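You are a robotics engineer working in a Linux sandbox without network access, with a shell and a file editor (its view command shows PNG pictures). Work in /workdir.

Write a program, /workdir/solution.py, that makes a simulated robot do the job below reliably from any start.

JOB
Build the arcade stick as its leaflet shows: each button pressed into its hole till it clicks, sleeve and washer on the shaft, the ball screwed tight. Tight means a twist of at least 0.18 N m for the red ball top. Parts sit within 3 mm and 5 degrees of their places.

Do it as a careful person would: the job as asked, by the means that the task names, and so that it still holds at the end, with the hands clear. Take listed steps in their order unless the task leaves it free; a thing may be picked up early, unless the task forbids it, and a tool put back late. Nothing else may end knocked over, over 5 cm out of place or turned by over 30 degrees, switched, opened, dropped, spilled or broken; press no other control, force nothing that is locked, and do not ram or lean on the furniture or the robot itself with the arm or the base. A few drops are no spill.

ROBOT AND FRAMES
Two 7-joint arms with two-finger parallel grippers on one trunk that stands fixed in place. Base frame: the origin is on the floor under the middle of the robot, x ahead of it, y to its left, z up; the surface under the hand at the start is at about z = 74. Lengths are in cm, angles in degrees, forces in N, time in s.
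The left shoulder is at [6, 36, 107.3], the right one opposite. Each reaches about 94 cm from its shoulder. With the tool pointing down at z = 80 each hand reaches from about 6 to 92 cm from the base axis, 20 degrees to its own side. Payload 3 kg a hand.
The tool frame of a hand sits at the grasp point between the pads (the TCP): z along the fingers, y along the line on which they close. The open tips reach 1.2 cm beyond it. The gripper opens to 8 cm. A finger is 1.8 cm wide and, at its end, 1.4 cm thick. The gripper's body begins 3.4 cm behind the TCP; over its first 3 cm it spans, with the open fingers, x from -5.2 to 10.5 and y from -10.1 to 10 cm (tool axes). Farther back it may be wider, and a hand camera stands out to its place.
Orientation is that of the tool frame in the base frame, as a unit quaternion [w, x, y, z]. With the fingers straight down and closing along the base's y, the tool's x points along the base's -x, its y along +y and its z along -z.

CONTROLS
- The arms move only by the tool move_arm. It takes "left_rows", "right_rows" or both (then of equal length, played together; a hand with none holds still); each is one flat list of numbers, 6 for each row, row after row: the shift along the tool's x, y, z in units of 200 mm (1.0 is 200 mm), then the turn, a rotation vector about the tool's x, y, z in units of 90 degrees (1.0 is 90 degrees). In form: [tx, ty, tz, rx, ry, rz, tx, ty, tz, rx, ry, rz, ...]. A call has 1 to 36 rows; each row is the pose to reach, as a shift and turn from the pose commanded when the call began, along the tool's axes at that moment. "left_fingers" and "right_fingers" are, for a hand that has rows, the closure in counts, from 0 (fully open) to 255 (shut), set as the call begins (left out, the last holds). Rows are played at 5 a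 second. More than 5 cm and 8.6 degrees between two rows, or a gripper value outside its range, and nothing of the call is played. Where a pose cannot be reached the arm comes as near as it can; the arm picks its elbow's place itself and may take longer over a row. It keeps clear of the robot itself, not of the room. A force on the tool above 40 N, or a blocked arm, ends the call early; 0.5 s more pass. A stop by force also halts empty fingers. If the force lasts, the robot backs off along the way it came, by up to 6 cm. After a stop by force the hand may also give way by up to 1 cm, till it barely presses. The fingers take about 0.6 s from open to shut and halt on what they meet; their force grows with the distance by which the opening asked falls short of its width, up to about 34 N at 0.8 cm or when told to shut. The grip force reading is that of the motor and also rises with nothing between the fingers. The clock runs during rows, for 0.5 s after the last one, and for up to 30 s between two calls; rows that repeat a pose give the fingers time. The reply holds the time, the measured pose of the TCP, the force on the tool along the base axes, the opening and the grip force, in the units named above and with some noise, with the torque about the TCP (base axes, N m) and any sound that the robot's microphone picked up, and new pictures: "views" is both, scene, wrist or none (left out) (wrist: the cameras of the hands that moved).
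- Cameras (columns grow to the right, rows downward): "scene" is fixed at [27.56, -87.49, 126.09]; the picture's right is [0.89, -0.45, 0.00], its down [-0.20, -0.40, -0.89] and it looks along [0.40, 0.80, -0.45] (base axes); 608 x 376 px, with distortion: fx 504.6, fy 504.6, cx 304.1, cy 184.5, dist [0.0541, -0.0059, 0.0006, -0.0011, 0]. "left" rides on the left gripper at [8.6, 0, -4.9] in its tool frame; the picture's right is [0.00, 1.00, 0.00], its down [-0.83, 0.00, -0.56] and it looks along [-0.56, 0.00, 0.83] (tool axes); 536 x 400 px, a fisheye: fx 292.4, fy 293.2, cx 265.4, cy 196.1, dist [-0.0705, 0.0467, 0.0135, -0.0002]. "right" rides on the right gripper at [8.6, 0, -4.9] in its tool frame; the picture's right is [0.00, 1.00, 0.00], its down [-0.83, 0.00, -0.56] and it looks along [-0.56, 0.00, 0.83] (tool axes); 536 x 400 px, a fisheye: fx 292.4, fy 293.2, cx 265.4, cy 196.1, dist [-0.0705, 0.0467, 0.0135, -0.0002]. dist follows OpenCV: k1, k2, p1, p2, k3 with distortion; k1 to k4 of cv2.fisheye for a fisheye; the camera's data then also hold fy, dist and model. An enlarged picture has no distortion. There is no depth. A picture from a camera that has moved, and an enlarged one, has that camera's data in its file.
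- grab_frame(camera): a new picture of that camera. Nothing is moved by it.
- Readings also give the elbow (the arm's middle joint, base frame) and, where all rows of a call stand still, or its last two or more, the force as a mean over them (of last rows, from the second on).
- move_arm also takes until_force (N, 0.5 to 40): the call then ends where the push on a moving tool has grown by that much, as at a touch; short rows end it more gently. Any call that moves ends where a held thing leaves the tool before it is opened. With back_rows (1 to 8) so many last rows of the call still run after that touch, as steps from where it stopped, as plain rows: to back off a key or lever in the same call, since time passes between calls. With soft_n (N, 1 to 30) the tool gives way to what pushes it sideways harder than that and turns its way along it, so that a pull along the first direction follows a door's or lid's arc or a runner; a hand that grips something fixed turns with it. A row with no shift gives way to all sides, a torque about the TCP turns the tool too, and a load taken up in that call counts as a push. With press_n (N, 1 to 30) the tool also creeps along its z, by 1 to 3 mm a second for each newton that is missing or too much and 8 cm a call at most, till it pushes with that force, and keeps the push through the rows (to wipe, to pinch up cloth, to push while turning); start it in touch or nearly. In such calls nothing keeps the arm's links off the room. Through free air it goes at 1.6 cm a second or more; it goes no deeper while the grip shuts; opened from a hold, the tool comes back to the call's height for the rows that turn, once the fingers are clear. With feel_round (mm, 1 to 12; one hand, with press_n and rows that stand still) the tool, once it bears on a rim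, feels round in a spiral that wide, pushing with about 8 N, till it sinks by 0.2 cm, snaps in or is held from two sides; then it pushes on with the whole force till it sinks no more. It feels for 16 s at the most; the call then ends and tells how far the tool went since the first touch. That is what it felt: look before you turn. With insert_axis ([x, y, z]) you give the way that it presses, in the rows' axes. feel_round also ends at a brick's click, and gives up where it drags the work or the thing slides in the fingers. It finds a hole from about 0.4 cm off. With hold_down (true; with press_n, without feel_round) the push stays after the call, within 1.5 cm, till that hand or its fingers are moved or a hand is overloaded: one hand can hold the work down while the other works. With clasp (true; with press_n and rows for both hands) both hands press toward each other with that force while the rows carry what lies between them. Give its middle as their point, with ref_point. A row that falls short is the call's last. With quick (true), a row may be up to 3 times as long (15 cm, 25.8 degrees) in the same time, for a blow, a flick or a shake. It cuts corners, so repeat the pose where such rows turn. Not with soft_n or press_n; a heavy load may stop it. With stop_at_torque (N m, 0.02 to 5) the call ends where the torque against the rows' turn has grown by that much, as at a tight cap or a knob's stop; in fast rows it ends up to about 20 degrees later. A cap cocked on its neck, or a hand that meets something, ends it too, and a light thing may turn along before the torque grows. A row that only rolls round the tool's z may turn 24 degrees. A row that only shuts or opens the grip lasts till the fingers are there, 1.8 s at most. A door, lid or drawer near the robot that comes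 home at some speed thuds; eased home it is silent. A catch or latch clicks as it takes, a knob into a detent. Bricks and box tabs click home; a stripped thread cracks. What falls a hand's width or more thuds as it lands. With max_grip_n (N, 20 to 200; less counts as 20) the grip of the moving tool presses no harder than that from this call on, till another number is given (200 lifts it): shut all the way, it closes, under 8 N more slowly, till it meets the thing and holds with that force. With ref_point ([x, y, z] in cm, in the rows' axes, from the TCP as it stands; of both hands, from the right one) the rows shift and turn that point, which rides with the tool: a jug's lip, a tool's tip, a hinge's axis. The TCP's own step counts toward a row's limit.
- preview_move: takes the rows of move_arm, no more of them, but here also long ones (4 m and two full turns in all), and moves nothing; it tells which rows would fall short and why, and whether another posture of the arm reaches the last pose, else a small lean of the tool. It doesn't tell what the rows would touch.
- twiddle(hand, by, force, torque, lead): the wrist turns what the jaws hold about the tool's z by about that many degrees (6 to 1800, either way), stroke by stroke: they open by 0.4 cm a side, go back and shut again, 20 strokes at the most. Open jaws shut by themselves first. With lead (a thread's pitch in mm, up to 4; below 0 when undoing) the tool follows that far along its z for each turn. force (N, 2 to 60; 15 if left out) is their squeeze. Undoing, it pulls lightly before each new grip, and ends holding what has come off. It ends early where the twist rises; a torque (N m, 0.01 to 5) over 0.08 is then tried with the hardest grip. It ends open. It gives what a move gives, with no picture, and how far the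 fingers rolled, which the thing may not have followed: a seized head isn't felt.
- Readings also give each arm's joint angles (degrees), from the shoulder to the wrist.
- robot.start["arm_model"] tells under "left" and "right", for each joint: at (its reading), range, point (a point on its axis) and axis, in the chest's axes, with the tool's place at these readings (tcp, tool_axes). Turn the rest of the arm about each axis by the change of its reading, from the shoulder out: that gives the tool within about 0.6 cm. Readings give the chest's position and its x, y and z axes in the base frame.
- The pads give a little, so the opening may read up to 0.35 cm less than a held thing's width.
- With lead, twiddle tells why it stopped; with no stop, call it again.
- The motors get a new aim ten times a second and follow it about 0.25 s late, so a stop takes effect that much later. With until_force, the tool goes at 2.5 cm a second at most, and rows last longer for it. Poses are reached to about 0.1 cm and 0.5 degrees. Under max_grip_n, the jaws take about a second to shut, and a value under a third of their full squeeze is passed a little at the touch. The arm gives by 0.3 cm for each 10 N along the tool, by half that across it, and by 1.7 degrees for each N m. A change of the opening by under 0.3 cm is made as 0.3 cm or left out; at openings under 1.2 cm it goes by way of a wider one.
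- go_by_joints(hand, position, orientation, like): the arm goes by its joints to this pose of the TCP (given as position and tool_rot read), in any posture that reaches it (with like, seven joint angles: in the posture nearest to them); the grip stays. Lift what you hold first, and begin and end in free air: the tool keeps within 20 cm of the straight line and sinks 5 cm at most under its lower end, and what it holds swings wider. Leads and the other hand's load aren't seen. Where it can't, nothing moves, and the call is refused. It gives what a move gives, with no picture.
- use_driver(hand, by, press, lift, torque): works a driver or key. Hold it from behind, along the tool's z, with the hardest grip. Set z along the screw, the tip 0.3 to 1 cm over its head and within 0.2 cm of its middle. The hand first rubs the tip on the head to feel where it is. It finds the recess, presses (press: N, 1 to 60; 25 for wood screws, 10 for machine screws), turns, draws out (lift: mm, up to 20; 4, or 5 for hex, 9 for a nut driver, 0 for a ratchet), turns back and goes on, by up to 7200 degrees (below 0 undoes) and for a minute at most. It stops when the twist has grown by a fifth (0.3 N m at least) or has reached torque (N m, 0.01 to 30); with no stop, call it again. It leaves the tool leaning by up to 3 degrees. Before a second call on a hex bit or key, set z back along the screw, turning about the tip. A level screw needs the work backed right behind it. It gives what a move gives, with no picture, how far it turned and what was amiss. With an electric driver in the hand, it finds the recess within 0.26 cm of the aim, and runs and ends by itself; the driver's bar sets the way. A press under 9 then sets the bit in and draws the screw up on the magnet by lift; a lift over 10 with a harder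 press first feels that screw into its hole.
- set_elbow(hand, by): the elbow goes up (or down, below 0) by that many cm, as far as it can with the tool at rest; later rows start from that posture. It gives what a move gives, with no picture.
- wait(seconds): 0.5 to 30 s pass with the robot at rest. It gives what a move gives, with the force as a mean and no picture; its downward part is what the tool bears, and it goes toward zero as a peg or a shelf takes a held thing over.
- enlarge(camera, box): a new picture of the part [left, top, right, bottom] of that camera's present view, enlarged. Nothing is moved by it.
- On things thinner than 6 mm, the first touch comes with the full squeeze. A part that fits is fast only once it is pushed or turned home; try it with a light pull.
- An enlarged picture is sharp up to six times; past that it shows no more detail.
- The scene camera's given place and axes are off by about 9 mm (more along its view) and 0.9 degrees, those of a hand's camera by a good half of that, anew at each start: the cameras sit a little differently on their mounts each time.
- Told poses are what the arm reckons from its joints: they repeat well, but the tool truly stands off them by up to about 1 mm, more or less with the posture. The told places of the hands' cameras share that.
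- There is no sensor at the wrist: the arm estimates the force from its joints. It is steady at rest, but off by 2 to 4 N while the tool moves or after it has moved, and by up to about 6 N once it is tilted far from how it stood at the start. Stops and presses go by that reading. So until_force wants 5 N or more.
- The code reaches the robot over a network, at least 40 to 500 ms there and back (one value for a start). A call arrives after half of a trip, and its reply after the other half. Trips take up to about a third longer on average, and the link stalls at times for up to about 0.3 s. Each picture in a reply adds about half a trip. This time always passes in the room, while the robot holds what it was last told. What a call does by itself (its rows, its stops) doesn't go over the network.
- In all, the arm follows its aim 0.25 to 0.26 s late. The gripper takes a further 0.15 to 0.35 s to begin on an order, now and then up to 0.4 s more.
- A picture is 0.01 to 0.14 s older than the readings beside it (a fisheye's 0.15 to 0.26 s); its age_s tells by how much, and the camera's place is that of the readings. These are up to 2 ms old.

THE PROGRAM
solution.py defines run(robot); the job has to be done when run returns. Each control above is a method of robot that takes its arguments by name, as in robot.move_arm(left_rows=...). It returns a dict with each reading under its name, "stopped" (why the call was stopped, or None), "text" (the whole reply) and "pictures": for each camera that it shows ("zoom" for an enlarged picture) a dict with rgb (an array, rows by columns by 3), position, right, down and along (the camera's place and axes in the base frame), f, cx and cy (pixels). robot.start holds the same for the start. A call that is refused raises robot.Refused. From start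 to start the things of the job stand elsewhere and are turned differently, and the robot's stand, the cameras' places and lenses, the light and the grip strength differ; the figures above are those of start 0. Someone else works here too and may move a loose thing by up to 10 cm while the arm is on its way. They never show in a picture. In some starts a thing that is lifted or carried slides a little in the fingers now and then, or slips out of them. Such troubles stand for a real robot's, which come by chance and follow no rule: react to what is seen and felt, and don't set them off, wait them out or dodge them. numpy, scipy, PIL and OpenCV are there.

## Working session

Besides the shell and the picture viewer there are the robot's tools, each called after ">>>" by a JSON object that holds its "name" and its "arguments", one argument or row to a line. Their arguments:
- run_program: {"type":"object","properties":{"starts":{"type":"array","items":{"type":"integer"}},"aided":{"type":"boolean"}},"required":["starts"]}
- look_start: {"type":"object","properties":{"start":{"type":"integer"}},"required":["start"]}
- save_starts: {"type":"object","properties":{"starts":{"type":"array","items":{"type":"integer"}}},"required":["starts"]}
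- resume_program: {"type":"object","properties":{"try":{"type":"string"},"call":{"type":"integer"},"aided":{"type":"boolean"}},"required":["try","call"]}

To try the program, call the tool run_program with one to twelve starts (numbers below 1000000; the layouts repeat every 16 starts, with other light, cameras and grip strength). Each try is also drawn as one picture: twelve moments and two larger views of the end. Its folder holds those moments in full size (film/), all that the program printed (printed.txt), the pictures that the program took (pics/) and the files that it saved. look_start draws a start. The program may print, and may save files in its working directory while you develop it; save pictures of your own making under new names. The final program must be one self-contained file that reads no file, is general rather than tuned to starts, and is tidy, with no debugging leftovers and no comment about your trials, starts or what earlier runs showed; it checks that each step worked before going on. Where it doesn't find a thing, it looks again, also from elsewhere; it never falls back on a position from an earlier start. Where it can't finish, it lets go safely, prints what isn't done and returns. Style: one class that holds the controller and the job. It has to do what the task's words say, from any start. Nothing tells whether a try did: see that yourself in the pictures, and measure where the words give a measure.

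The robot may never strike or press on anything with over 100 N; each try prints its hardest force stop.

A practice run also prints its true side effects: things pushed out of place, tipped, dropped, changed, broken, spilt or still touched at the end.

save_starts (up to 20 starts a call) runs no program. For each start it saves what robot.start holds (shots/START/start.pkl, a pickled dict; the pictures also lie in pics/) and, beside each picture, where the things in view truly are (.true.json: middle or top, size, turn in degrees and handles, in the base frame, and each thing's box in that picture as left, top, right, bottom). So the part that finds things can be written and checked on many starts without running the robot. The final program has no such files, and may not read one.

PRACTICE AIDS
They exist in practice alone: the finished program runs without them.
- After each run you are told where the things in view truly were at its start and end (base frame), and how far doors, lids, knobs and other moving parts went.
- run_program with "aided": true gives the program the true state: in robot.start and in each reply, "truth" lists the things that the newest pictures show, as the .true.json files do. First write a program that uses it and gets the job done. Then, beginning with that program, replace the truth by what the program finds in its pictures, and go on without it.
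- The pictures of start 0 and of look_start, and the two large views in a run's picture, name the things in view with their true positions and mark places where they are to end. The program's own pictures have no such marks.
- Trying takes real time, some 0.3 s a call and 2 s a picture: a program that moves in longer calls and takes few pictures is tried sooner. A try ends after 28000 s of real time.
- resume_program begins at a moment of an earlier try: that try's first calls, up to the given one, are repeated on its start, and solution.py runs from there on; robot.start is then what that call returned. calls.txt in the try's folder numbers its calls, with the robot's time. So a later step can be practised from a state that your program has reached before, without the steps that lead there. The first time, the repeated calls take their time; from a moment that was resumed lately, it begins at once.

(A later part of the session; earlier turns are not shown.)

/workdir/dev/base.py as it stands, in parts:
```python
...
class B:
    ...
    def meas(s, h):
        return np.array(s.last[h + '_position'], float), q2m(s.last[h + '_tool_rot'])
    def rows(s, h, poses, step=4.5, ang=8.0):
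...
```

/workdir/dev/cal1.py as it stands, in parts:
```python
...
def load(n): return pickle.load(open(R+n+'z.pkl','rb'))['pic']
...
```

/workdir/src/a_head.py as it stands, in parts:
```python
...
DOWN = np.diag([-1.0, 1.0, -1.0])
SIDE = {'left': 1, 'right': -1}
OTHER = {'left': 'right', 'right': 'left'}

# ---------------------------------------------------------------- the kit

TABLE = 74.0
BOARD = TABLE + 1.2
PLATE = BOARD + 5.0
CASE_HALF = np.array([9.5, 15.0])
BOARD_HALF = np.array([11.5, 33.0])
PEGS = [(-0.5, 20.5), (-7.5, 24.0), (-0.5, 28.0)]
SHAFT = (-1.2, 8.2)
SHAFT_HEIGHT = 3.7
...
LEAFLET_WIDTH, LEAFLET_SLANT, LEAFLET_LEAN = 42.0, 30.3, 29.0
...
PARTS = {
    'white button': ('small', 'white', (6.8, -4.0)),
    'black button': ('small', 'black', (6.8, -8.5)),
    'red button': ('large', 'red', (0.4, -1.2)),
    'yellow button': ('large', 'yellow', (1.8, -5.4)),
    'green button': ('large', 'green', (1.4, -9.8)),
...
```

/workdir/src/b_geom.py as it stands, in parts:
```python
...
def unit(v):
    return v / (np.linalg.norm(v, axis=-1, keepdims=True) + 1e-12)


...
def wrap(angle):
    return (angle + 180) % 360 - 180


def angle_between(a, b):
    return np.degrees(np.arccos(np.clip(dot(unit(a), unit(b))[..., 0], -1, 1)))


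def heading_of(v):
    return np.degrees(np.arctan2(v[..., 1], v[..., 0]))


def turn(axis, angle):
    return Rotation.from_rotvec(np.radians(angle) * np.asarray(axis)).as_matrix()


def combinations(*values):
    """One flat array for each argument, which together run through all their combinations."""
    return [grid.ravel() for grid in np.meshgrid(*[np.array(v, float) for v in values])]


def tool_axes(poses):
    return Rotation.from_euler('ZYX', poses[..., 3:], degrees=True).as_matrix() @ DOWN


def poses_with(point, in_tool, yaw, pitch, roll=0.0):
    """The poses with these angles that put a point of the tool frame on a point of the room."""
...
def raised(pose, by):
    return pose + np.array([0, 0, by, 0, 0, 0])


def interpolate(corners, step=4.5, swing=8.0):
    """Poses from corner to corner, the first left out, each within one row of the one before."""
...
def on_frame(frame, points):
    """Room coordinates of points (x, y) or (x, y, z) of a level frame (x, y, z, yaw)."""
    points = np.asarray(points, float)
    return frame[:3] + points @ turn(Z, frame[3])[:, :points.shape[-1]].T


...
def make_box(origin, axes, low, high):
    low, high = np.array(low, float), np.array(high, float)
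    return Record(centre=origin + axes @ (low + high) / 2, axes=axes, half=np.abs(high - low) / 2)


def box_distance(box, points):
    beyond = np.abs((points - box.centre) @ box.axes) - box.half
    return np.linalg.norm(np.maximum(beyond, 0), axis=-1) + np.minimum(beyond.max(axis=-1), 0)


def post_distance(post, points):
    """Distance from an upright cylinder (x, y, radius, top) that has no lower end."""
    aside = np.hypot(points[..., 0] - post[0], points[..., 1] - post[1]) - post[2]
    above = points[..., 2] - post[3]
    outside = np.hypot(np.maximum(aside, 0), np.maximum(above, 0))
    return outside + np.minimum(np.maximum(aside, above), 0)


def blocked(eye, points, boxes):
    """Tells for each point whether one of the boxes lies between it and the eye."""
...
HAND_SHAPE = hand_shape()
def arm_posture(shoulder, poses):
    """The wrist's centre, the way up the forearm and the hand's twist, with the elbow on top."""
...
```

```bash
cd /workdir && cat > src/c_view.py <<'E'
# ---------------------------------------------------------------- pictures


def make_view(picture):
    """A picture with its camera: eye, axes (right, down, along as columns) and lens."""
    axes = np.stack([picture['right'], picture['down'], picture['along']], axis=1)
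    return Record(image=cv2.GaussianBlur(picture['rgb'].astype(np.float32), (0, 0), 0.7),
                  eye=np.array(picture['position'], float),
                  axes=Rotation.from_matrix(axes).as_matrix(),
                  focal=np.array([picture['f'], picture.get('fy', picture['f'])]),
                  middle=np.array([picture['cx'], picture['cy']]),
                  bend=picture['dist'] if picture.get('model') == 'fisheye' else None,
                  screens=[])


def corrected(view, error):
    """The view with its camera shifted and turned along its own axes."""
    eye = view.eye + view.axes @ error[:3]
    axes = view.axes @ Rotation.from_rotvec(error[3:], degrees=True).as_matrix()
    return Record(**{**vars(view), 'eye': eye, 'axes': axes})


def project(view, points):
    local = (points - view.eye) @ view.axes
    if view.bend is None:
        return view.middle + view.focal * local[..., :2] / np.maximum(local[..., 2:], 0.01)
    angle = np.minimum(np.arctan2(np.hypot(local[..., :1], local[..., 1:2]), local[..., 2:]), 1.4)
    bent = angle * np.polyval([*view.bend[::-1], 1], angle ** 2)
    return view.middle + view.focal * unit(local[..., :2]) * bent


def visible(view, points):
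    pixels = project(view, points)
    inside = np.all((pixels > 3) & (pixels < np.array(view.image.shape[1::-1]) - 4), axis=-1)
    return inside & ~blocked(view.eye, points, view.screens)


def sample(image, pixels):
    return cv2.remap(image, pixels.astype(np.float32), None, cv2.INTER_LINEAR,
                     borderMode=cv2.BORDER_REPLICATE)


def colours_at(view, grid):
    return sample(view.image, project(view, grid))


def flat_grid(origin, down, right, rows, columns):
    """Points of a plane, laid out as the pixels of an image."""
    return origin + rows[:, None, None] * down + columns[None, :, None] * right


def find_edges(view, points, tangents, span, dark_left):
    """Looks up to span cm across each expected edge for the real one.

    Gives its pixel, its normal in the picture and its weight as a measurement. With dark_left only
    edges count that are darker on the left of their tangent.
    """
    pixels = project(view, points)
    along = unit(project(view, points + 0.01 * tangents) - pixels)
    normals = along @ np.array([[0, 1], [-1, 0]])
    scale = view.focal[0] / np.linalg.norm(points - view.eye, axis=1)
    reach = np.maximum(span * scale, 2.5)
    steps = np.linspace(-1, 1, 41)
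    across = pixels[:, None] + (reach[:, None] * steps)[..., None] * normals[:, None]
    strip = sum(sample(view.image, across + (shift * scale[:, None] * along)[:, None])
                for shift in (-0.06, 0, 0.06)) / 3
    slope = cv2.GaussianBlur(np.gradient(strip, axis=1), (7, 1), 1.0) * (20 * scale / reach)[:, None, None]
    strength = np.maximum(slope.mean(axis=2), 0) if dark_left else np.linalg.norm(slope, axis=2)
    peaks = (strength[:, 1:-1] >= strength[:, :-2]) & (strength[:, 1:-1] > strength[:, 2:])
    merit = np.sqrt(strength[:, 1:-1]) * peaks * (1 - 0.6 * steps[1:-1] ** 2)
    best = merit.argmax(axis=1) + 1
    before, top, after = (strength[np.arange(len(best)), best + i] for i in (-1, 0, 1))
    fine = np.clip(0.5 * (after - before) / np.maximum(2 * top - before - after, 1e-6), -1, 1)
    found = pixels + ((steps[best] + fine / 20) * reach)[:, None] * normals
    weight = peaks.any(axis=1) * top / (top + 120)
    return Record(pixels=found, normals=normals / scale[:, None], weight=weight)


def edge_misfit(view, points, edges):
    """How far, in cm across the line of sight, the points lie from the edges found for them."""
    return dot(project(view, points) - edges.pixels, edges.normals)[:, 0]


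def robust(misfit, edges, spread):
    """Residuals for least squares that give little say to weak edges and to wrong ones."""
    return edges.weight * np.sign(misfit) * np.sqrt(np.log1p((misfit / spread) ** 2))


def best_match(image, template):
    """Correlation, and the row and column of the template's middle, where it fits best."""
    scores = cv2.matchTemplate(image.astype(np.float32), template.astype(np.float32),
                               cv2.TM_CCOEFF_NORMED)
    where = np.unravel_index(np.argmax(scores), scores.shape)
    return scores[where], np.array(where) + (np.array(template.shape) - 1) // 2


# ---------------------------------------------------------------- the case and the leaflet


def ring(middle, radius, count):
    angles = np.linspace(0, 2 * np.pi, count, endpoint=False)
    return np.array(middle) + radius * np.stack([np.cos(angles), np.sin(angles)], axis=1)


def plate_outlines():
    """The dark shapes on the plate, as polygons that run anticlockwise: holes, then arrows."""
    shapes = [ring(place, HOLE_RADIUS[kind], 24) for kind, _, place in PARTS.values()
              if kind in HOLE_RADIUS]
    arrow = np.array([(3.2, -0.41), (4.02, 0), (3.2, 0.41)])
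    return shapes + [SHAFT + arrow @ turn(Z, angle)[:2, :2].T for angle in range(0, 360, 45)]


def plate_edges():
    """Points and tangents, in the case's frame, of edges that are dark on their left."""
    points, tangents = [], []
    for shape in plate_outlines() + [np.array(GREY_PRINT[::-1], float)]:
        for a, b in zip(shape, np.roll(shape, -1, axis=0)):
            count = int(np.linalg.norm(b - a) / 0.8) + 1
            points += [a + (b - a) * (i + 0.5) / count for i in range(count)]
            tangents += [unit(b - a)] * count
    return np.array(points), np.array(tangents)


def plate_image(scale):
    """The plate's brightness seen from above, with rows along x and columns along y."""
    fine = 4 * scale
    image = np.full((2 * CASE_HALF * fine).astype(int), 0.4, np.float32)
    for shape, shade in [(np.array(GREY_PRINT), 1.0)] + [(s, 0.1) for s in plate_outlines()] \
            + [(ring(SHAFT, 1.15, 16), 0.3)]:
        cv2.fillPoly(image, [((shape + CASE_HALF) * fine)[:, ::-1].astype(np.int32)], shade)
    return cv2.resize(image, None, fx=0.25, fy=0.25, interpolation=cv2.INTER_AREA)


def search_case(view):
    """The frame of the case as this wide view suggests it, and how well the plate's print fits."""
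    template, cells = plate_image(2), np.arange(-45, 45, 0.5)
    middle = np.array([65.0, 0.0, PLATE])

    def match(yaw):
        axes = turn(Z, yaw)
        grid = flat_grid(middle, axes[:, 0], axes[:, 1], cells, cells)
        grey = colours_at(view, grid).mean(axis=2)
        grey[~visible(view, grid)] = np.median(grey)
        score, (row, column) = best_match(grey, template)
        return score, np.append(grid[row, column] + axes @ (0.25, 0.25, 0), yaw)

    rough = max(map(match, range(-180, 180, 10)), key=lambda found: found[0])[1][3]
    return max(map(match, rough + np.arange(-6, 7, 2)), key=lambda found: found[0])


def fit_case(views, frame, spans, calibrate=False):
    """Fits the plate's edges to the views of one camera, and with calibrate that camera as well.

    Gives the case's frame, the camera's error and the share of the edges in sight that agree.
    """
    points, tangents = plate_edges()
    state = np.zeros(10 if calibrate else 4)
    leeway = np.array([5, 5, 0.02 if calibrate else 0.2, 10, 0.15, 0.15, 0.15, 0.2, 0.2, 0.2])

    def scene(state):
        cameras = [corrected(view, state[4:]) for view in views] if calibrate else views
        return cameras, on_frame(frame + state[:4], points)

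    def misfits(state):
        cameras, world = scene(state)
        return [edge_misfit(camera, world[shown], edges)
                for camera, (shown, edges) in zip(cameras, found)]

    def residuals(state, spread):
        terms = [robust(misfit, edges, spread) for misfit, (_, edges) in zip(misfits(state), found)]
        return np.concatenate(terms + [state / leeway[:len(state)]])

    for span in spans:
        cameras, world = scene(state)
        ways = tangents @ turn(Z, frame[3] + state[3])[:, :2].T
        found = []
        for camera in cameras:
            shown = visible(camera, world)
            if shown.sum() < 30:
                return frame, np.zeros(6), 0.0
            found.append((shown, find_edges(camera, world[shown], ways[shown], span, True)))
        state = least_squares(residuals, state, args=(span / 4,), max_nfev=25).x
    agree = [(np.abs(misfit) < 0.08) & (edges.weight > 0.3)
             for misfit, (_, edges) in zip(misfits(state), found)]
    return frame + state[:4], state[4:], min(share.mean() for share in agree)


E
cat > dev/t_case.py <<'E'
import pickle,time,sys
exec(''.join(open('src/%s.py'%n).read() for n in ('a_head','b_geom','c_view')))
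L=pickle.load(open('dev/layouts.pkl','rb'))
np.set_printoptions(precision=2,suppress=True,linewidth=200)
for s in range(0,56,2):
    d=pickle.load(open(f'shots/{s}/start.pkl','rb')); c=np.r_[L[s%16]['arcade stick case']['centre'][:2],PLATE,0]
    o=[]
    t=time.time()
    for h in SIDE:
        v=make_view(d['pictures'][h]); sc,f=search_case(v); f2,_,ag=fit_case([v],f,(0.8,0.4,0.2))
        o.append('%.2f %s %s %.2f'%(sc,f-c,f2-c,ag))
    print(s,' | '.join(o),'%.1fs'%(time.time()-t))
E
python3 dev/t_case.py
```

```text
0 0.91 [-0.75  0.25  0.    0.  ] [-0.72  0.18 -0.1   0.42] 0.75 | 0.77 [-0.25  0.25  0.    0.  ] [-0.19  0.04 -0.05  0.16] 0.47 0.8s
2 0.89 [-0.25  0.25  0.    0.  ] [-0.23  0.25 -0.07  0.69] 0.85 | 0.85 [-0.25  0.25  0.    0.  ] [-0.01  0.24 -0.07  0.34] 0.91 0.8s
4 0.80 [-0.75  0.25  0.    0.  ] [-0.55 -0.31 -0.49 -0.41] 0.87 | 0.86 [ 0.25 -0.75  0.    0.  ] [ 0.56 -0.39 -0.66 -0.37] 0.95 0.8s
6 0.80 [-0.25  0.75  0.    0.  ] [ 0.26 -0.02 -0.92 -0.01] 0.92 | 0.76 [-0.55 -0.3   0.   -2.  ] [ 0.33 -0.09 -1.16 -0.28] 0.94 0.8s
8 0.64 [-0.25 -0.25  0.    0.  ] [-0.99  0.08  0.56 -0.07] 0.47 | 0.82 [0.75 0.25 0.   0.  ] [ 0.32 -0.28  0.38 -0.7 ] 0.90 0.8s
10 0.85 [-0.25 -0.75  0.    0.  ] [-0.5  -0.58  0.21  0.09] 0.65 | 0.83 [ 0.75 -0.75  0.    0.  ] [ 0.97 -0.62 -0.33 -1.  ] 0.88 0.8s
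12 0.86 [ 0.77 -0.35  0.   -2.  ] [ 0.45 -0.36  0.07 -1.16] 0.75 | 0.81 [ 0.75 -0.25  0.    0.  ] [ 0.44 -0.23  0.29 -0.3 ] 0.83 0.8s
14 0.67 [-1.21  0.05  0.   -2.  ] [-0.67 -0.42 -0.65 -0.89] 0.47 | 0.82 [-0.75 -0.75  0.    0.  ] [-0.02 -0.43 -0.82 -0.12] 0.73 0.8s
16 0.87 [0.25 0.25 0.   0.  ] [-0.07  0.31  0.18  0.46] 0.92 | 0.81 [-0.43 -0.03  0.    2.  ] [-0.51 -0.19  0.05  0.03] 0.57 0.8s
18 0.91 [-0.25 -0.75  0.    0.  ] [-0.39 -0.52  0.26  0.08] 0.79 | 0.81 [-0.25 -0.75  0.    0.  ] [ 0.37 -0.32 -0.72 -0.11] 0.73 0.8s
20 0.83 [-0.38  0.37  0.   -2.  ] [-0.35  0.07 -0.42 -0.12] 0.98 | 0.82 [ 0.6  -0.17  0.   -2.  ] [ 0.38 -0.59  0.45 -0.59] 0.92 0.7s
22 0.77 [0.25 0.75 0.   0.  ] [ 0.99 -0.34 -1.06  0.11] 0.78 | 0.72 [-0.02  0.68  0.   -2.  ] [ 0.03  0.66 -0.1  -0.52] 0.71 0.9s
24 0.87 [-0.75  0.25  0.    0.  ] [-0.74  0.19 -0.11 -0.29] 0.56 | 0.86 [-0.25  0.25  0.    0.  ] [-0.17  0.2   0.08  0.18] 0.86 0.9s
26 0.89 [-0.75 -0.75  0.    0.  ] [-0.62 -0.66  0.17 -0.35] 0.95 | 0.90 [0.25 0.25 0.   0.  ] [ 0.3   0.32  0.   -0.18] 0.84 0.9s
28 0.88 [-0.75 -1.25  0.    0.  ] [-1.25 -0.24  1.08  0.14] 0.58 | 0.85 [-0.25  0.25  0.    0.  ] [-0.26  0.07 -0.21 -0.18] 0.97 0.9s
30 0.88 [0.75 0.25 0.   0.  ] [ 0.77 -0.05 -0.25  0.56] 0.95 | 0.87 [0.25 0.25 0.   0.  ] [-0.03 -0.27  0.47 -0.54] 0.80 1.0s
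32 0.87 [ 0.25 -0.75  0.    0.  ] [-0.31 -0.3   0.45 -0.  ] 0.87 | 0.64 [-1.58 -0.45  0.   -2.  ] [-0.63 -0.04 -1.05 -0.17] 0.63 0.9s
34 0.89 [-0.75 -0.75  0.    0.  ] [-0.69 -0.76  0.21 -0.4 ] 0.75 | 0.90 [-0.75 -0.25  0.    0.  ] [-0.62 -0.26 -0.19  0.07] 0.81 0.9s
36 0.79 [0.25 0.75 0.   0.  ] [ 0.31  0.08 -0.94 -0.15] 0.84 | 0.85 [0.75 0.25 0.   0.  ] [ 0.38 -0.04  0.18  0.27] 0.85 0.9s
38 0.89 [ 0.25 -0.25  0.    0.  ] [ 0.26 -0.31  0.13  0.42] 0.94 | 0.86 [-0.25  0.25  0.    0.  ] [-0.17  0.19 -0.08 -0.5 ] 0.82 0.9s
40 0.65 [-0.25 -0.25  0.    0.  ] [-0.38 -0.33  0.02 -0.48] 0.74 | 0.79 [ 0.46 -0.18  0.   -2.  ] [ 0.75  0.02 -0.23 -0.2 ] 0.81 0.8s
42 0.86 [0.25 0.75 0.   0.  ] [ 0.29  0.58 -0.41  0.22] 0.69 | 0.85 [-0.25  0.75  0.    0.  ] [ 0.15  1.   -0.3  -0.93] 0.83 0.8s
44 0.81 [-0.75  0.75  0.    0.  ] [ 0.06  0.35 -0.69  0.4 ] 0.64 | 0.80 [ 0.25 -0.25  0.    0.  ] [ 0.62  0.18 -0.64 -0.01] 0.81 0.8s
46 0.86 [-0.25 -0.25  0.    0.  ] [-0.08 -0.35  0.09  0.07] 0.76 | 0.83 [-0.75 -0.75  0.    0.  ] [-0.08 -0.26 -0.9  -0.03] 0.87 0.7s
48 0.89 [-0.25 -0.75  0.    0.  ] [-0.25 -0.42  0.22 -0.31] 0.85 | 0.81 [ 0.25 -0.25  0.    0.  ] [ 0.25 -0.19  0.15  0.18] 0.58 0.8s
50 0.86 [ 1.25 -1.75  0.    0.  ] [ 0.59 -0.68  0.96  0.63] 0.62 | 0.69 [1.75 0.75 0.   0.  ] [ 0.51  0.04  0.91 -0.14] 0.62 0.9s
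52 0.81 [-0.25  0.75  0.    0.  ] [ 0.06  0.1  -0.82  0.14] 0.97 | 0.82 [ 0.25 -0.75  0.    0.  ] [ 0.88 -0.35 -0.76 -0.23] 0.96 0.8s
54 0.89 [-0.25 -0.25  0.    0.  ] [-0.3   0.    0.15 -0.26] 0.95 | 0.76 [-0.53  0.2   0.   -2.  ] [-0.74 -0.13  0.41 -0.2 ] 0.95 0.7s
```

```bash
cd /workdir && cat > src/e_ctrl.py <<'E'
# ---------------------------------------------------------------- the controller and the job


class Builder:
    """Drives the robot and builds the stick. A step that fails raises RuntimeError."""

    def __init__(self, robot):
        self.robot = robot
        self.now = robot.start
        self.snapped = False
        self.shoulder, self.mount, self.camera_error, self.white = {}, {}, {}, {}
        for hand in SIDE:
            joints = robot.start['arm_model'][hand]
            self.shoulder[hand] = np.add(robot.start['chest position'], joints['point'][0])
            view, pose = make_view(robot.start['pictures'][hand]), self.pose(hand)
            axes = tool_axes(pose)
            view.eye, view.axes = (view.eye - pose[:3]) @ axes, axes.T @ view.axes
            self.mount[hand] = view
            self.camera_error[hand] = np.zeros(6)
        self.case = self.board = self.leaflet = None
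        self.loose = []       # things that lie about: colour, centre, and once known name and axis
        self.fitted = []      # names of the parts that are in place
        self.held = None      # the part in the fingers, with its centre and axis in the tool frame
        self.awkward = []     # (hand, pose) that the arm turned out not to reach

    # ------------------------------------------------------------ moving

    def pose(self, hand):
        """The measured pose, with the yaw unwrapped by the last joint."""
        position = np.array(self.now[hand + '_position'], float)
        axes = Rotation.from_quat(np.roll(self.now[hand + '_tool_rot'], -1)).as_matrix()
        angles = Rotation.from_matrix(axes @ DOWN).as_euler('ZYX', degrees=True)
        about = heading_of(position - self.shoulder[hand]) \
            + SIDE[hand] * self.now[hand + '_joint angles'][6]
        angles[0] = about + wrap(angles[0] - about)
        return np.append(position, angles)

    def width(self, hand):
        return self.now[hand + '_width']

    def note(self, reply):
        self.now = reply
        self.snapped |= 'snap' in reply['text']
        return reply

    @staticmethod
    def rows(origin, poses):
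        axes = tool_axes(origin)
        turns = Rotation.from_matrix(axes.T @ tool_axes(poses)).as_rotvec(degrees=True)
        return np.hstack([(poses[:, :3] - origin[:3]) @ axes / 20, turns / 90]).ravel().tolist()

    def play(self, hand, poses, opening=None, **options):
        """Moves through the poses and rests on the last. Tells whether nothing stopped the move."""
        if opening is not None:
            options[hand + '_fingers'] = int(round(255 * (1 - np.clip(opening, 0, 8) / 8)))
        origin = self.pose(hand)
        poses = np.vstack([poses, poses[-1], poses[-1]])
        for first in range(0, len(poses), 36):
            batch = poses[first:first + 36]
            options[hand + '_rows'] = self.rows(origin, batch)
            if self.note(self.robot.move_arm(**options))['stopped']:
                return False
            origin = batch[-1]
        return True

    def glide(self, hand, goal, step=4.5, **options):
        return self.play(hand, interpolate([self.pose(hand), goal], step), **options)

    def set_fingers(self, hand, opening):
        self.play(hand, np.tile(self.pose(hand), (2, 1)), opening)

    def slack(self, hand, poses):
        """How far, in cm or the like, the poses are inside what the arm can do."""
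        wrist, _, twist = arm_posture(self.shoulder[hand], poses)
        span = np.linalg.norm(wrist - self.shoulder[hand], axis=1)
        twist = twist * SIDE[hand]
        return np.min([71.5 - span, (span - 33) / 2, (wrist[:, 0] - 22) / 2, (105 - twist) / 10,
                       (twist + 195) / 10, SIDE[hand] * poses[:, 1] + 24], axis=0)

    def in_reach(self, hand, poses):
        picked = poses[::-1][::len(poses) // 36 + 1][::-1]
        rows = {hand + '_rows': self.rows(self.pose(hand), picked)}
        return 'every row is in reach' in self.robot.preview_move(**rows)['text']

    # ------------------------------------------------------------ keeping clear

    def boxes(self):
        """The case, the leaflet, the board and the table, as far as they are known."""
        boxes = []
        if self.case is not None:
            boxes.append(make_box(self.case[:3], turn(Z, self.case[3]),
                                  (*-CASE_HALF, -20), (*CASE_HALF, 0)))
            axes = turn(Z, self.leaflet.frame[3]) @ turn(Y, LEAFLET_LEAN)
            half = self.leaflet.width / 2
            boxes.append(make_box(self.leaflet.frame[:3], axes,
                                  (0, -half, -1), (20, half, LEAFLET_SLANT)))
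            boxes.append(make_box(self.board[:3], turn(Z, self.board[3]),
                                  (*-BOARD_HALF, -20), (*BOARD_HALF, 0)))
        return boxes + [make_box(TABLE * Z, np.eye(3), (0, -200, -50), (200, 200, 0))]

    def posts(self):
        """What stands on the plate, as (x, y, radius, top) in the room."""
        posts = [(SHAFT, 0.7, SHAFT_HEIGHT)]
        for name in self.fitted:
            kind, _, place = PARTS[name]
            posts += [(place, radius, top) for radius, top in SHAPES[kind].mounted]
        return [(*on_frame(self.case, place)[:2], radius, self.case[2] + top)
                for place, radius, top in posts]

    def gaps(self, hand, poses, opening, spare=None):
        """The least distance from the hand to each obstacle, for each pose.

        spare is a thing that the hand is meant to touch: a loose one, or the one that it holds.
        """
        shape = HAND_SHAPE
        if self.held and self.held.hand == hand and spare is not self.held:
            shape = np.vstack([shape, [*self.held.centre, 2.0, 0]])
        opening = np.broadcast_to(opening, len(poses))
        local = shape[:, :3] + opening[:, None, None] / 2 * shape[:, 4:] * Y
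        wrist, forearm, _ = arm_posture(self.shoulder[hand], poses)
        points = np.concatenate([poses[:, None, :3] + local @ tool_axes(poses).transpose(0, 2, 1),
                                 wrist[:, None], (wrist + 9 * forearm)[:, None]], axis=1)
        radii = np.append(shape[:, 3], (6.5, 6.5))
        posts = [standing_room(thing) for thing in self.loose if thing is not spare]
        if self.case is not None:
            posts += self.posts() + [(*on_frame(self.board, peg)[:2], 0.7, BOARD + 1.8) for peg in PEGS]
        posts = [post for post in posts
                 if np.hypot(*(poses[:, :2] - post[:2]).T).min() < 24 and poses[:, 2].min() < post[3] + 12]
        distances = [box_distance(box, points) for box in self.boxes()]
        distances += [post_distance(post, points) for post in posts]
        return np.stack([(distance - radii).min(axis=1) for distance in distances], axis=1)

    def choose(self, hand, poses, cost, opening, least=0.08, spare=None):
        """The index and full cost of the best pose that is in reach and clear; the cost may be inf."""
        slack = self.slack(hand, poses)
        cost = cost + 3 * np.exp(-np.maximum(slack, 0) / 0.8) \
            + np.abs(poses[:, 3] - self.pose(hand)[3]) / 250
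        cost[slack < 0] = np.inf
        for who, pose in self.awkward:
            if who == hand:
                cost[np.all(np.abs(poses - pose)[:, [0, 1, 3, 4]] < (5, 5, 22, 7), axis=1)] = np.inf
        opening = np.broadcast_to(opening, len(poses))
        order = np.argsort(cost)
        best, lowest = 0, np.inf
        for first in range(0, len(order), 100):
            batch = order[first:first + 100]
            if cost[batch[0]] >= lowest:
                break
            gaps = self.gaps(hand, poses[batch], opening[batch], spare)
            crowding = 5 * np.exp(-np.maximum(gaps - least, 0) / 0.3).sum(axis=1)
            full = np.where(gaps.min(axis=1) < least, np.inf, cost[batch] + crowding)
            if full.min() < lowest:
                best, lowest = batch[full.argmin()], full.min()
        return best, lowest

    def routes(self, hand, goal, opening):
        """Ways to the goal, the best first: straight up, across with room to spare, straight down."""
        start, found = self.pose(hand), []
        for height in (TABLE, 83, 85.5, 88, 91, 95, 100):
            if height == TABLE and np.linalg.norm(goal[:2] - start[:2]) > 6:
                continue
            a, b = (raised(pose, max(height - pose[2], 0)) for pose in (start, goal))
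            easy = (a + b) / 2
            outward = easy[:2] - self.shoulder[hand][:2]
            easy[:2] = self.shoulder[hand][:2] + 63 * unit(outward)
            for via in ([], [np.append(a[:3], b[3:])], [np.append(b[:3], a[3:])], [easy],
                        [np.append(easy[:3], a[3:]), np.append(easy[:3], b[3:])]):
                across = np.vstack([a, interpolate([a, *via, b], 1.5, 8)])
                floor = min(self.slack(hand, np.array([a, b])).min(), 0.3) - 0.05
                room = self.gaps(hand, across, opening).min()
                if room > 0.4 and floor > -0.3 and self.slack(hand, across).min() > floor:
                    corners = [start, a, a, *via, b, b, goal]
                    found.append((len(interpolate(corners)) + 40 * max(1.6 - room, 0), corners))
                    break
        return [corners for _, corners in sorted(found, key=lambda route: route[0])]

    def travel(self, hand, goal, opening=None):
        """Takes the hand through free air to the goal."""
        widest = max(self.width(hand), opening or 0)
        for corners in self.routes(hand, goal, widest)[:3]:
            poses = interpolate(corners)
            if not self.in_reach(hand, poses):
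                continue
            if not self.play(hand, poses, opening):
                raise RuntimeError('the move was stopped: %s' % self.now['stopped'])
            error = np.abs(self.pose(hand) - goal)
            if error[:3].max() < 0.6 and error[3:].max() < 4:
                return True
            break
        self.awkward.append((hand, goal))
        return False

    def go_to_best(self, hand, poses, cost, opening=None):
        """Travels to the best of these poses in free air."""
        for _ in range(5):
            index, lowest = self.choose(hand, poses, cost, max(self.width(hand), opening or 0), 1.5)
            if lowest == np.inf:
                break
            if self.travel(hand, poses[index], opening):
                return
        raise RuntimeError('the %s hand finds no way there' % hand)

    def park(self, hand):
        position = self.shoulder[hand] + (42, 14 * SIDE[hand], -10)
        if np.linalg.norm(self.pose(hand)[:3] - position) > 2:
            self.go_to_best(hand, poses_with(position, 0, YAWS, 0), np.abs(YAWS) / 500)

    # ------------------------------------------------------------ looking

    def screens(self, hand):
        """The boxes that may hide something from this hand's camera."""
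        pose, jaw = self.pose(hand), self.width(hand) / 2
        boxes = [((-2.6, -10.5, -12), (2.6, 10.5, -3.2))]
        for side in (-1, 1):
            boxes += [((-1.1, side * (jaw - 0.1), -1), (1.1, side * (jaw + 1.8), 1.4)),
                      ((-1.3, side * (jaw - 0.1), -4), (1.3, side * (jaw + 3.0), -0.4))]
        boxes = [make_box(pose[:3], tool_axes(pose), *corners) for corners in boxes]
        if self.case is not None:
            case, leaflet = self.boxes()[:2]
            case.centre = case.centre - 0.3 * Z
            boxes += [case, leaflet]
        return boxes

    def view_of(self, hand, picture):
        view = corrected(make_view(picture), self.camera_error[hand])
        view.image *= 160 / self.white.get(hand, 160)
        view.screens = self.screens(hand)
        return view

    def wide(self, hand):
        return self.view_of(hand, self.robot.grab_frame(camera=hand)['pictures'][hand])

    def close_up(self, hand, point, radius):
        """An enlarged view of what lies within the radius about the point."""
        mount, pose = self.mount[hand], self.pose(hand)
        local = (point - pose[:3]) @ tool_axes(pose)
        size = np.array(mount.image.shape[1::-1])
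        half = min(1.15 * mount.focal[0] * radius / np.linalg.norm(local - mount.eye), 150)
        middle = np.clip(project(mount, local), half, size - 1 - half)
        box = np.round(np.append(middle - half, middle + half)).astype(int).tolist()
        return self.view_of(hand, self.robot.enlarge(camera=hand, box=box)['pictures']['zoom'])

    def viewpoints(self, hand, point, distance):
        """Poses from which the camera sees the point from that distance, and the camera's places."""
        yaw, pitch, aim = combinations(YAWS[::2], (-30, -15, 0, 15, 25, 35), (20, 34, 46))
        rays = np.stack([-np.sin(np.radians(aim)), 0 * aim, np.cos(np.radians(aim))], axis=1)
        poses = poses_with(point, self.mount[hand].eye + distance * rays, yaw, pitch)
        return poses, poses[:, :3] + tool_axes(poses) @ self.mount[hand].eye, np.abs(aim - 34) / 25

    def look_at(self, hand, point, distance, elevation, bearing=None, opening=None):
        """Brings the camera to where it sees the point freely, from about that direction."""
        self.park(OTHER[hand])
        poses, eyes, cost = self.viewpoints(hand, point, distance)
        cost = cost + ((90 - angle_between(eyes - point, Z) - elevation) / 12) ** 2
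        if bearing is not None:
            cost += (wrap(heading_of(eyes - point) - bearing) / 25) ** 2
        around = point + np.hstack([ring((0, 0), 1.7, 8), np.zeros((8, 1))])
        cost += 12 * blocked(eyes[:, None], around, self.screens(hand)[5:]).mean(axis=1)
        self.go_to_best(hand, poses, cost, opening)

    def place_case(self, frame):
        """Takes the case's frame as found at the outset. The board lies squarely under the case."""
        self.case = np.array([frame[0], frame[1], PLATE, wrap(frame[3])])
        self.board = self.case - (0, 0, PLATE - BOARD, 0)
        self.leaflet = Record(frame=np.array([frame[0] + 14.5, frame[1], TABLE, 0]), width=50.0)

    def find_case(self):
        views = [self.view_of(hand, self.robot.start['pictures'][hand]) for hand in SIDE]
        for hand, x, y in [('right', 58, -10), ('left', 58, 12), ('right', 70, -25), ('left', 70, 25),
                           (None, 0, 0)]:
            score, frame = max(map(search_case, views), key=lambda found: found[0])
            if score > 0.55:
                return self.place_case(frame)
            if hand:
                self.park(OTHER[hand])
                self.travel(hand, np.array([x, y, 106.0, 0, 0, 0]), 8)
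                views = [self.wide(hand)]
        raise RuntimeError('the case is not to be seen')

    def calibrate(self, hand):
        """Finds how the camera sits on its hand from views of the plate, and returns the views."""
        views = []
        for bearing, elevation in [(260, 75), (180, 42), (80, 65), (130, 50), (220, 60)]:
            self.look_at(hand, on_frame(self.case, (0, -1)), 19, elevation, -bearing * SIDE[hand], 8)
            views.append(self.wide(hand))
            if len(views) >= self.CALIB:
                frame, error, agree = fit_case(views, self.case, (1.5, 0.8, 0.4, 0.2, 0.12), True)
                if agree > 0.6:
                    break
        else:
            raise RuntimeError('the %s camera does not agree with the plate' % hand)
        self.place_case(frame)
        self.camera_error[hand] = error
        views = [corrected(view, error) for view in views]
        spots = on_frame(self.case, [list(product((-6, -1.5, 4.5), (-13, -7.3, -2.8, 2.8)))])
        greys = [colours_at(view, spots)[visible(view, spots)] for view in views]
        self.white[hand] = np.median(np.vstack(greys), axis=0)
        for view in views:
            view.image *= 160 / self.white[hand]
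        return views

E
python3 - <<'E'
s=open('/workdir/src/a_head.py').read()
s=s.replace("OTHER = {'left': 'right', 'right': 'left'}\n","OTHER = {'left': 'right', 'right': 'left'}\nYAWS = np.arange(-220.0, 221.0, 10.0)\n")
open('/workdir/src/a_head.py','w').write(s)
E
cat > src/d_part.py <<'E'
SHAPES = {}
def standing_room(thing):
    return (thing.centre[0], thing.centre[1], 2.3, thing.centre[2] + 1.8)
E
cat > dev/g1.py <<'E'
    CALIB = 5
import pickle, time
class Rec:
    """logs every picture with the truth and the readings"""
    def __init__(s, robot):
        s.r = robot; s.start = robot.start; s.Refused = robot.Refused; s.tag = ''; s.n = 0; s.b = None; s.truth = {}
        s.upd(robot.start)
    def upd(s, rep):
        for t in rep.get('truth') or []: s.truth[t['name']] = t
    def __getattr__(s, k):
        f = getattr(s.r, k)
        def call(**kw):
            rep = f(**kw); s.upd(rep)
            if k == 'preview_move' and 'every row' not in rep['text']: print('   preview:', rep['text'][:200])
            if k in ('grab_frame', 'enlarge'):
                h = kw['camera']; b = s.b
                pickle.dump(dict(pic=rep['pictures'][h if k == 'grab_frame' else 'zoom'], truth=rep.get('truth'), hand=h, tag=s.tag,
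                                 now={k: v for k, v in b.now.items() if k not in ('pictures', 'truth')}, pose=b.pose(h), error=b.camera_error[h], white=b.white.get(h), case=b.case, fitted=list(b.fitted)),
                            open('p%03d_%s_%s.pkl' % (s.n, s.tag.replace(' ', '-'), 'w' if k == 'grab_frame' else 'z'), 'wb')); s.n += 1
            return rep
        return call
def run(robot):
    np.set_printoptions(precision=2, suppress=True, linewidth=200)
    r = Rec(robot); b = r.b = Builder(r)
    b.find_case(); print('case', b.case)
    for h in ('right', 'left'):
        r.tag = 'cal' + h
        b.calibrate(h); print(h, b.now['t'], b.case, b.camera_error[h], b.white[h], time.process_time())
        for p in ((13, 8), (-12, 26), (8, 32)):
            r.tag = 'survey'
            b.look_at(h, on_frame(b.board, (p[0], p[1] * SIDE[h])), 27, 78); b.wide(h); print(b.now['t'], b.pose(h))
    T = [t for n, t in r.truth.items() if 'stick' not in n]
    b.loose = [Record(centre=np.array(t['centre'])) for t in T]
    for t in sorted(T, key=lambda t: -t['centre'][1]):
        c = np.array(r.truth[t['name']]['centre']); h = 'left' if c[1] > 0 else 'right'; r.tag = t['name']
        views = [(56, None)]
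        if t['tilt'] or t['name'][:5] in ('white', 'black'): views += [(78, None)]
        if 'ball' in t['name']: views = [(45, 60), (45, 180), (45, 300)]
        for el, be in views:
            try:
                b.look_at(h, c, 15, el, be, 4.6); b.close_up(h, c + np.random.normal(0, .3, 3), 4)
                print(t['name'], t['tilt'], b.now['t'], b.pose(h))
            except RuntimeError as e: print(t['name'], e)
    print('cpu', time.process_time())
E
cat src/a_head.py src/b_geom.py src/c_view.py src/d_part.py src/e_ctrl.py dev/g1.py > solution.py
```

```text
(no output)
```

>>> {"name": "run_program", "arguments": {
  "starts": [8],
  "aided": true
}}

```text
start 8: the program ran to its end; ended at 172 s after 108 calls; force stops 0; side effects: none; picture: runs/011_start8/film.png
truly, at the start (base frame, cm): shaft sleeve middle [82.4, 33.6, 76.6], turned -96.0 degrees; red dust washer middle [76.5, 34.0, 76.5], turned -90.0 degrees; red arcade button middle [91.8, -20.0, 75.6], turned 91.0 degrees; yellow arcade button middle [91.1, -29.0, 75.6], turned 43.0 degrees; green arcade button middle [60.3, -21.7, 75.3], turned -113.0 degrees; blue arcade button middle [74.8, -15.8, 76.5], turned -17.0 degrees; orange arcade button middle [65.8, -29.7, 75.6], turned 172.0 degrees; purple arcade button middle [69.3, -18.6, 76.5], turned -180.0 degrees; white arcade button middle [62.1, 35.1, 75.3], turned -16.0 degrees; black arcade button middle [64.0, 17.6, 75.3], turned -67.0 degrees; red ball top middle [55.5, 22.8, 75.7], turned 43.0 degrees
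truly, at the end (base frame, cm): shaft sleeve middle [82.4, 33.6, 76.6], turned -96.0 degrees; red dust washer middle [76.5, 34.0, 76.5], turned -90.0 degrees; red arcade button middle [91.8, -20.0, 75.6], turned 91.0 degrees; yellow arcade button middle [91.1, -29.0, 75.6], turned 43.0 degrees; green arcade button middle [60.3, -21.7, 75.3], turned -113.0 degrees; blue arcade button middle [74.8, -15.8, 76.5], turned -17.0 degrees; orange arcade button middle [65.8, -29.7, 75.6], turned 172.0 degrees; purple arcade button middle [69.3, -18.6, 76.5], turned -180.0 degrees; white arcade button middle [62.1, 35.1, 75.3], turned -16.0 degrees; black arcade button middle [64.0, 17.6, 75.3], turned -67.0 degrees; red ball top middle [55.5, 22.8, 75.7], turned 42.0 degrees; arcade stick case middle [77.0, 6.0, 79.5], turned -90.0 degrees; arcade stick board middle [77.0, 6.0, 75.4], turned -90.0 degrees
case [77.75  6.25 80.2   0.  ]
right 31.3 [77.01  5.95 80.2   0.01] [-0.   -0.09  0.21  0.03  0.29 -0.58] [117.56 127.7  139.37] 4.753849291
38.0 [ 79.44   1.8   92.31 160.48  35.35   0.19]
41.8 [ 63.6  -19.48  93.76 159.97  24.87   0.07]
45.2 [ 83.48 -25.56  93.72 159.76  25.07  -0.25]
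left 73.6 [76.96  5.94 80.2  -0.03] [-0.23  0.35  0.97  0.04  0.08 -0.01] [134.86 149.83 162.65] 6.100682447
81.1 [  88.25   13.84   93.89 -180.15   25.07   -0.15]
85.0 [  63.53   31.25   93.86 -159.95   24.89   -0.06]
88.5 [  83.44   37.27   93.86 -159.95   24.89   -0.06]
white arcade button 0 92.8 [  61.93   34.94   82.9  -159.96    0.36   -0.05]
white arcade button 0 96.2 [  58.81   33.81   82.15 -160.28   24.84    0.1 ]
red dust washer 0 99.7 [  76.28   33.88   84.19 -159.83   -0.06    0.34]
shaft sleeve 0 102.6 [  82.21   33.43   84.25 -159.85    0.04   -0.23]
red ball top 154 106.5 [  56.41   24.27   83.16 -120.09  -14.98   -0.01]
red ball top 154 112.2 [ 53.73  22.92  83.21   0.03 -15.06  -0.24]
red ball top 154 117.6 [ 55.54  22.19  81.65 100.04  15.02  -0.15]
black arcade button 0 122.7 [64.26 17.71 82.92  0.    0.11  0.23]
black arcade button 0 128.8 [  61.42   15.24   82.18 -140.15   24.74   -0.13]
blue arcade button 0 137.7 [ 74.53 -15.59  84.08 140.23   0.03  -0.25]
purple arcade button 0 140.6 [ 69.14 -18.46  84.02 140.23  -0.03   0.25]
red arcade button 83 146.4 [ 90.34 -20.62  85.26  19.89 -30.26   0.11]
red arcade button 83 153.4 [ 88.4  -20.05  82.33 179.74  24.6    0.41]
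green arcade button 0 157.3 [ 60.06 -21.8   82.74 180.23   0.    -0.23]
yellow arcade button 83 161.3 [ 88.92 -28.94  82.87 180.12  15.29   0.02]
yellow arcade button 83 164.4 [ 87.95 -27.92  82.39 159.65  24.84  -0.24]
orange arcade button 83 167.9 [ 65.58 -29.66  83.08 159.85   0.15   0.21]
orange arcade button 83 171.2 [ 62.64 -28.56  82.34 159.98  24.65   0.11]
cpu 8.249828507
```

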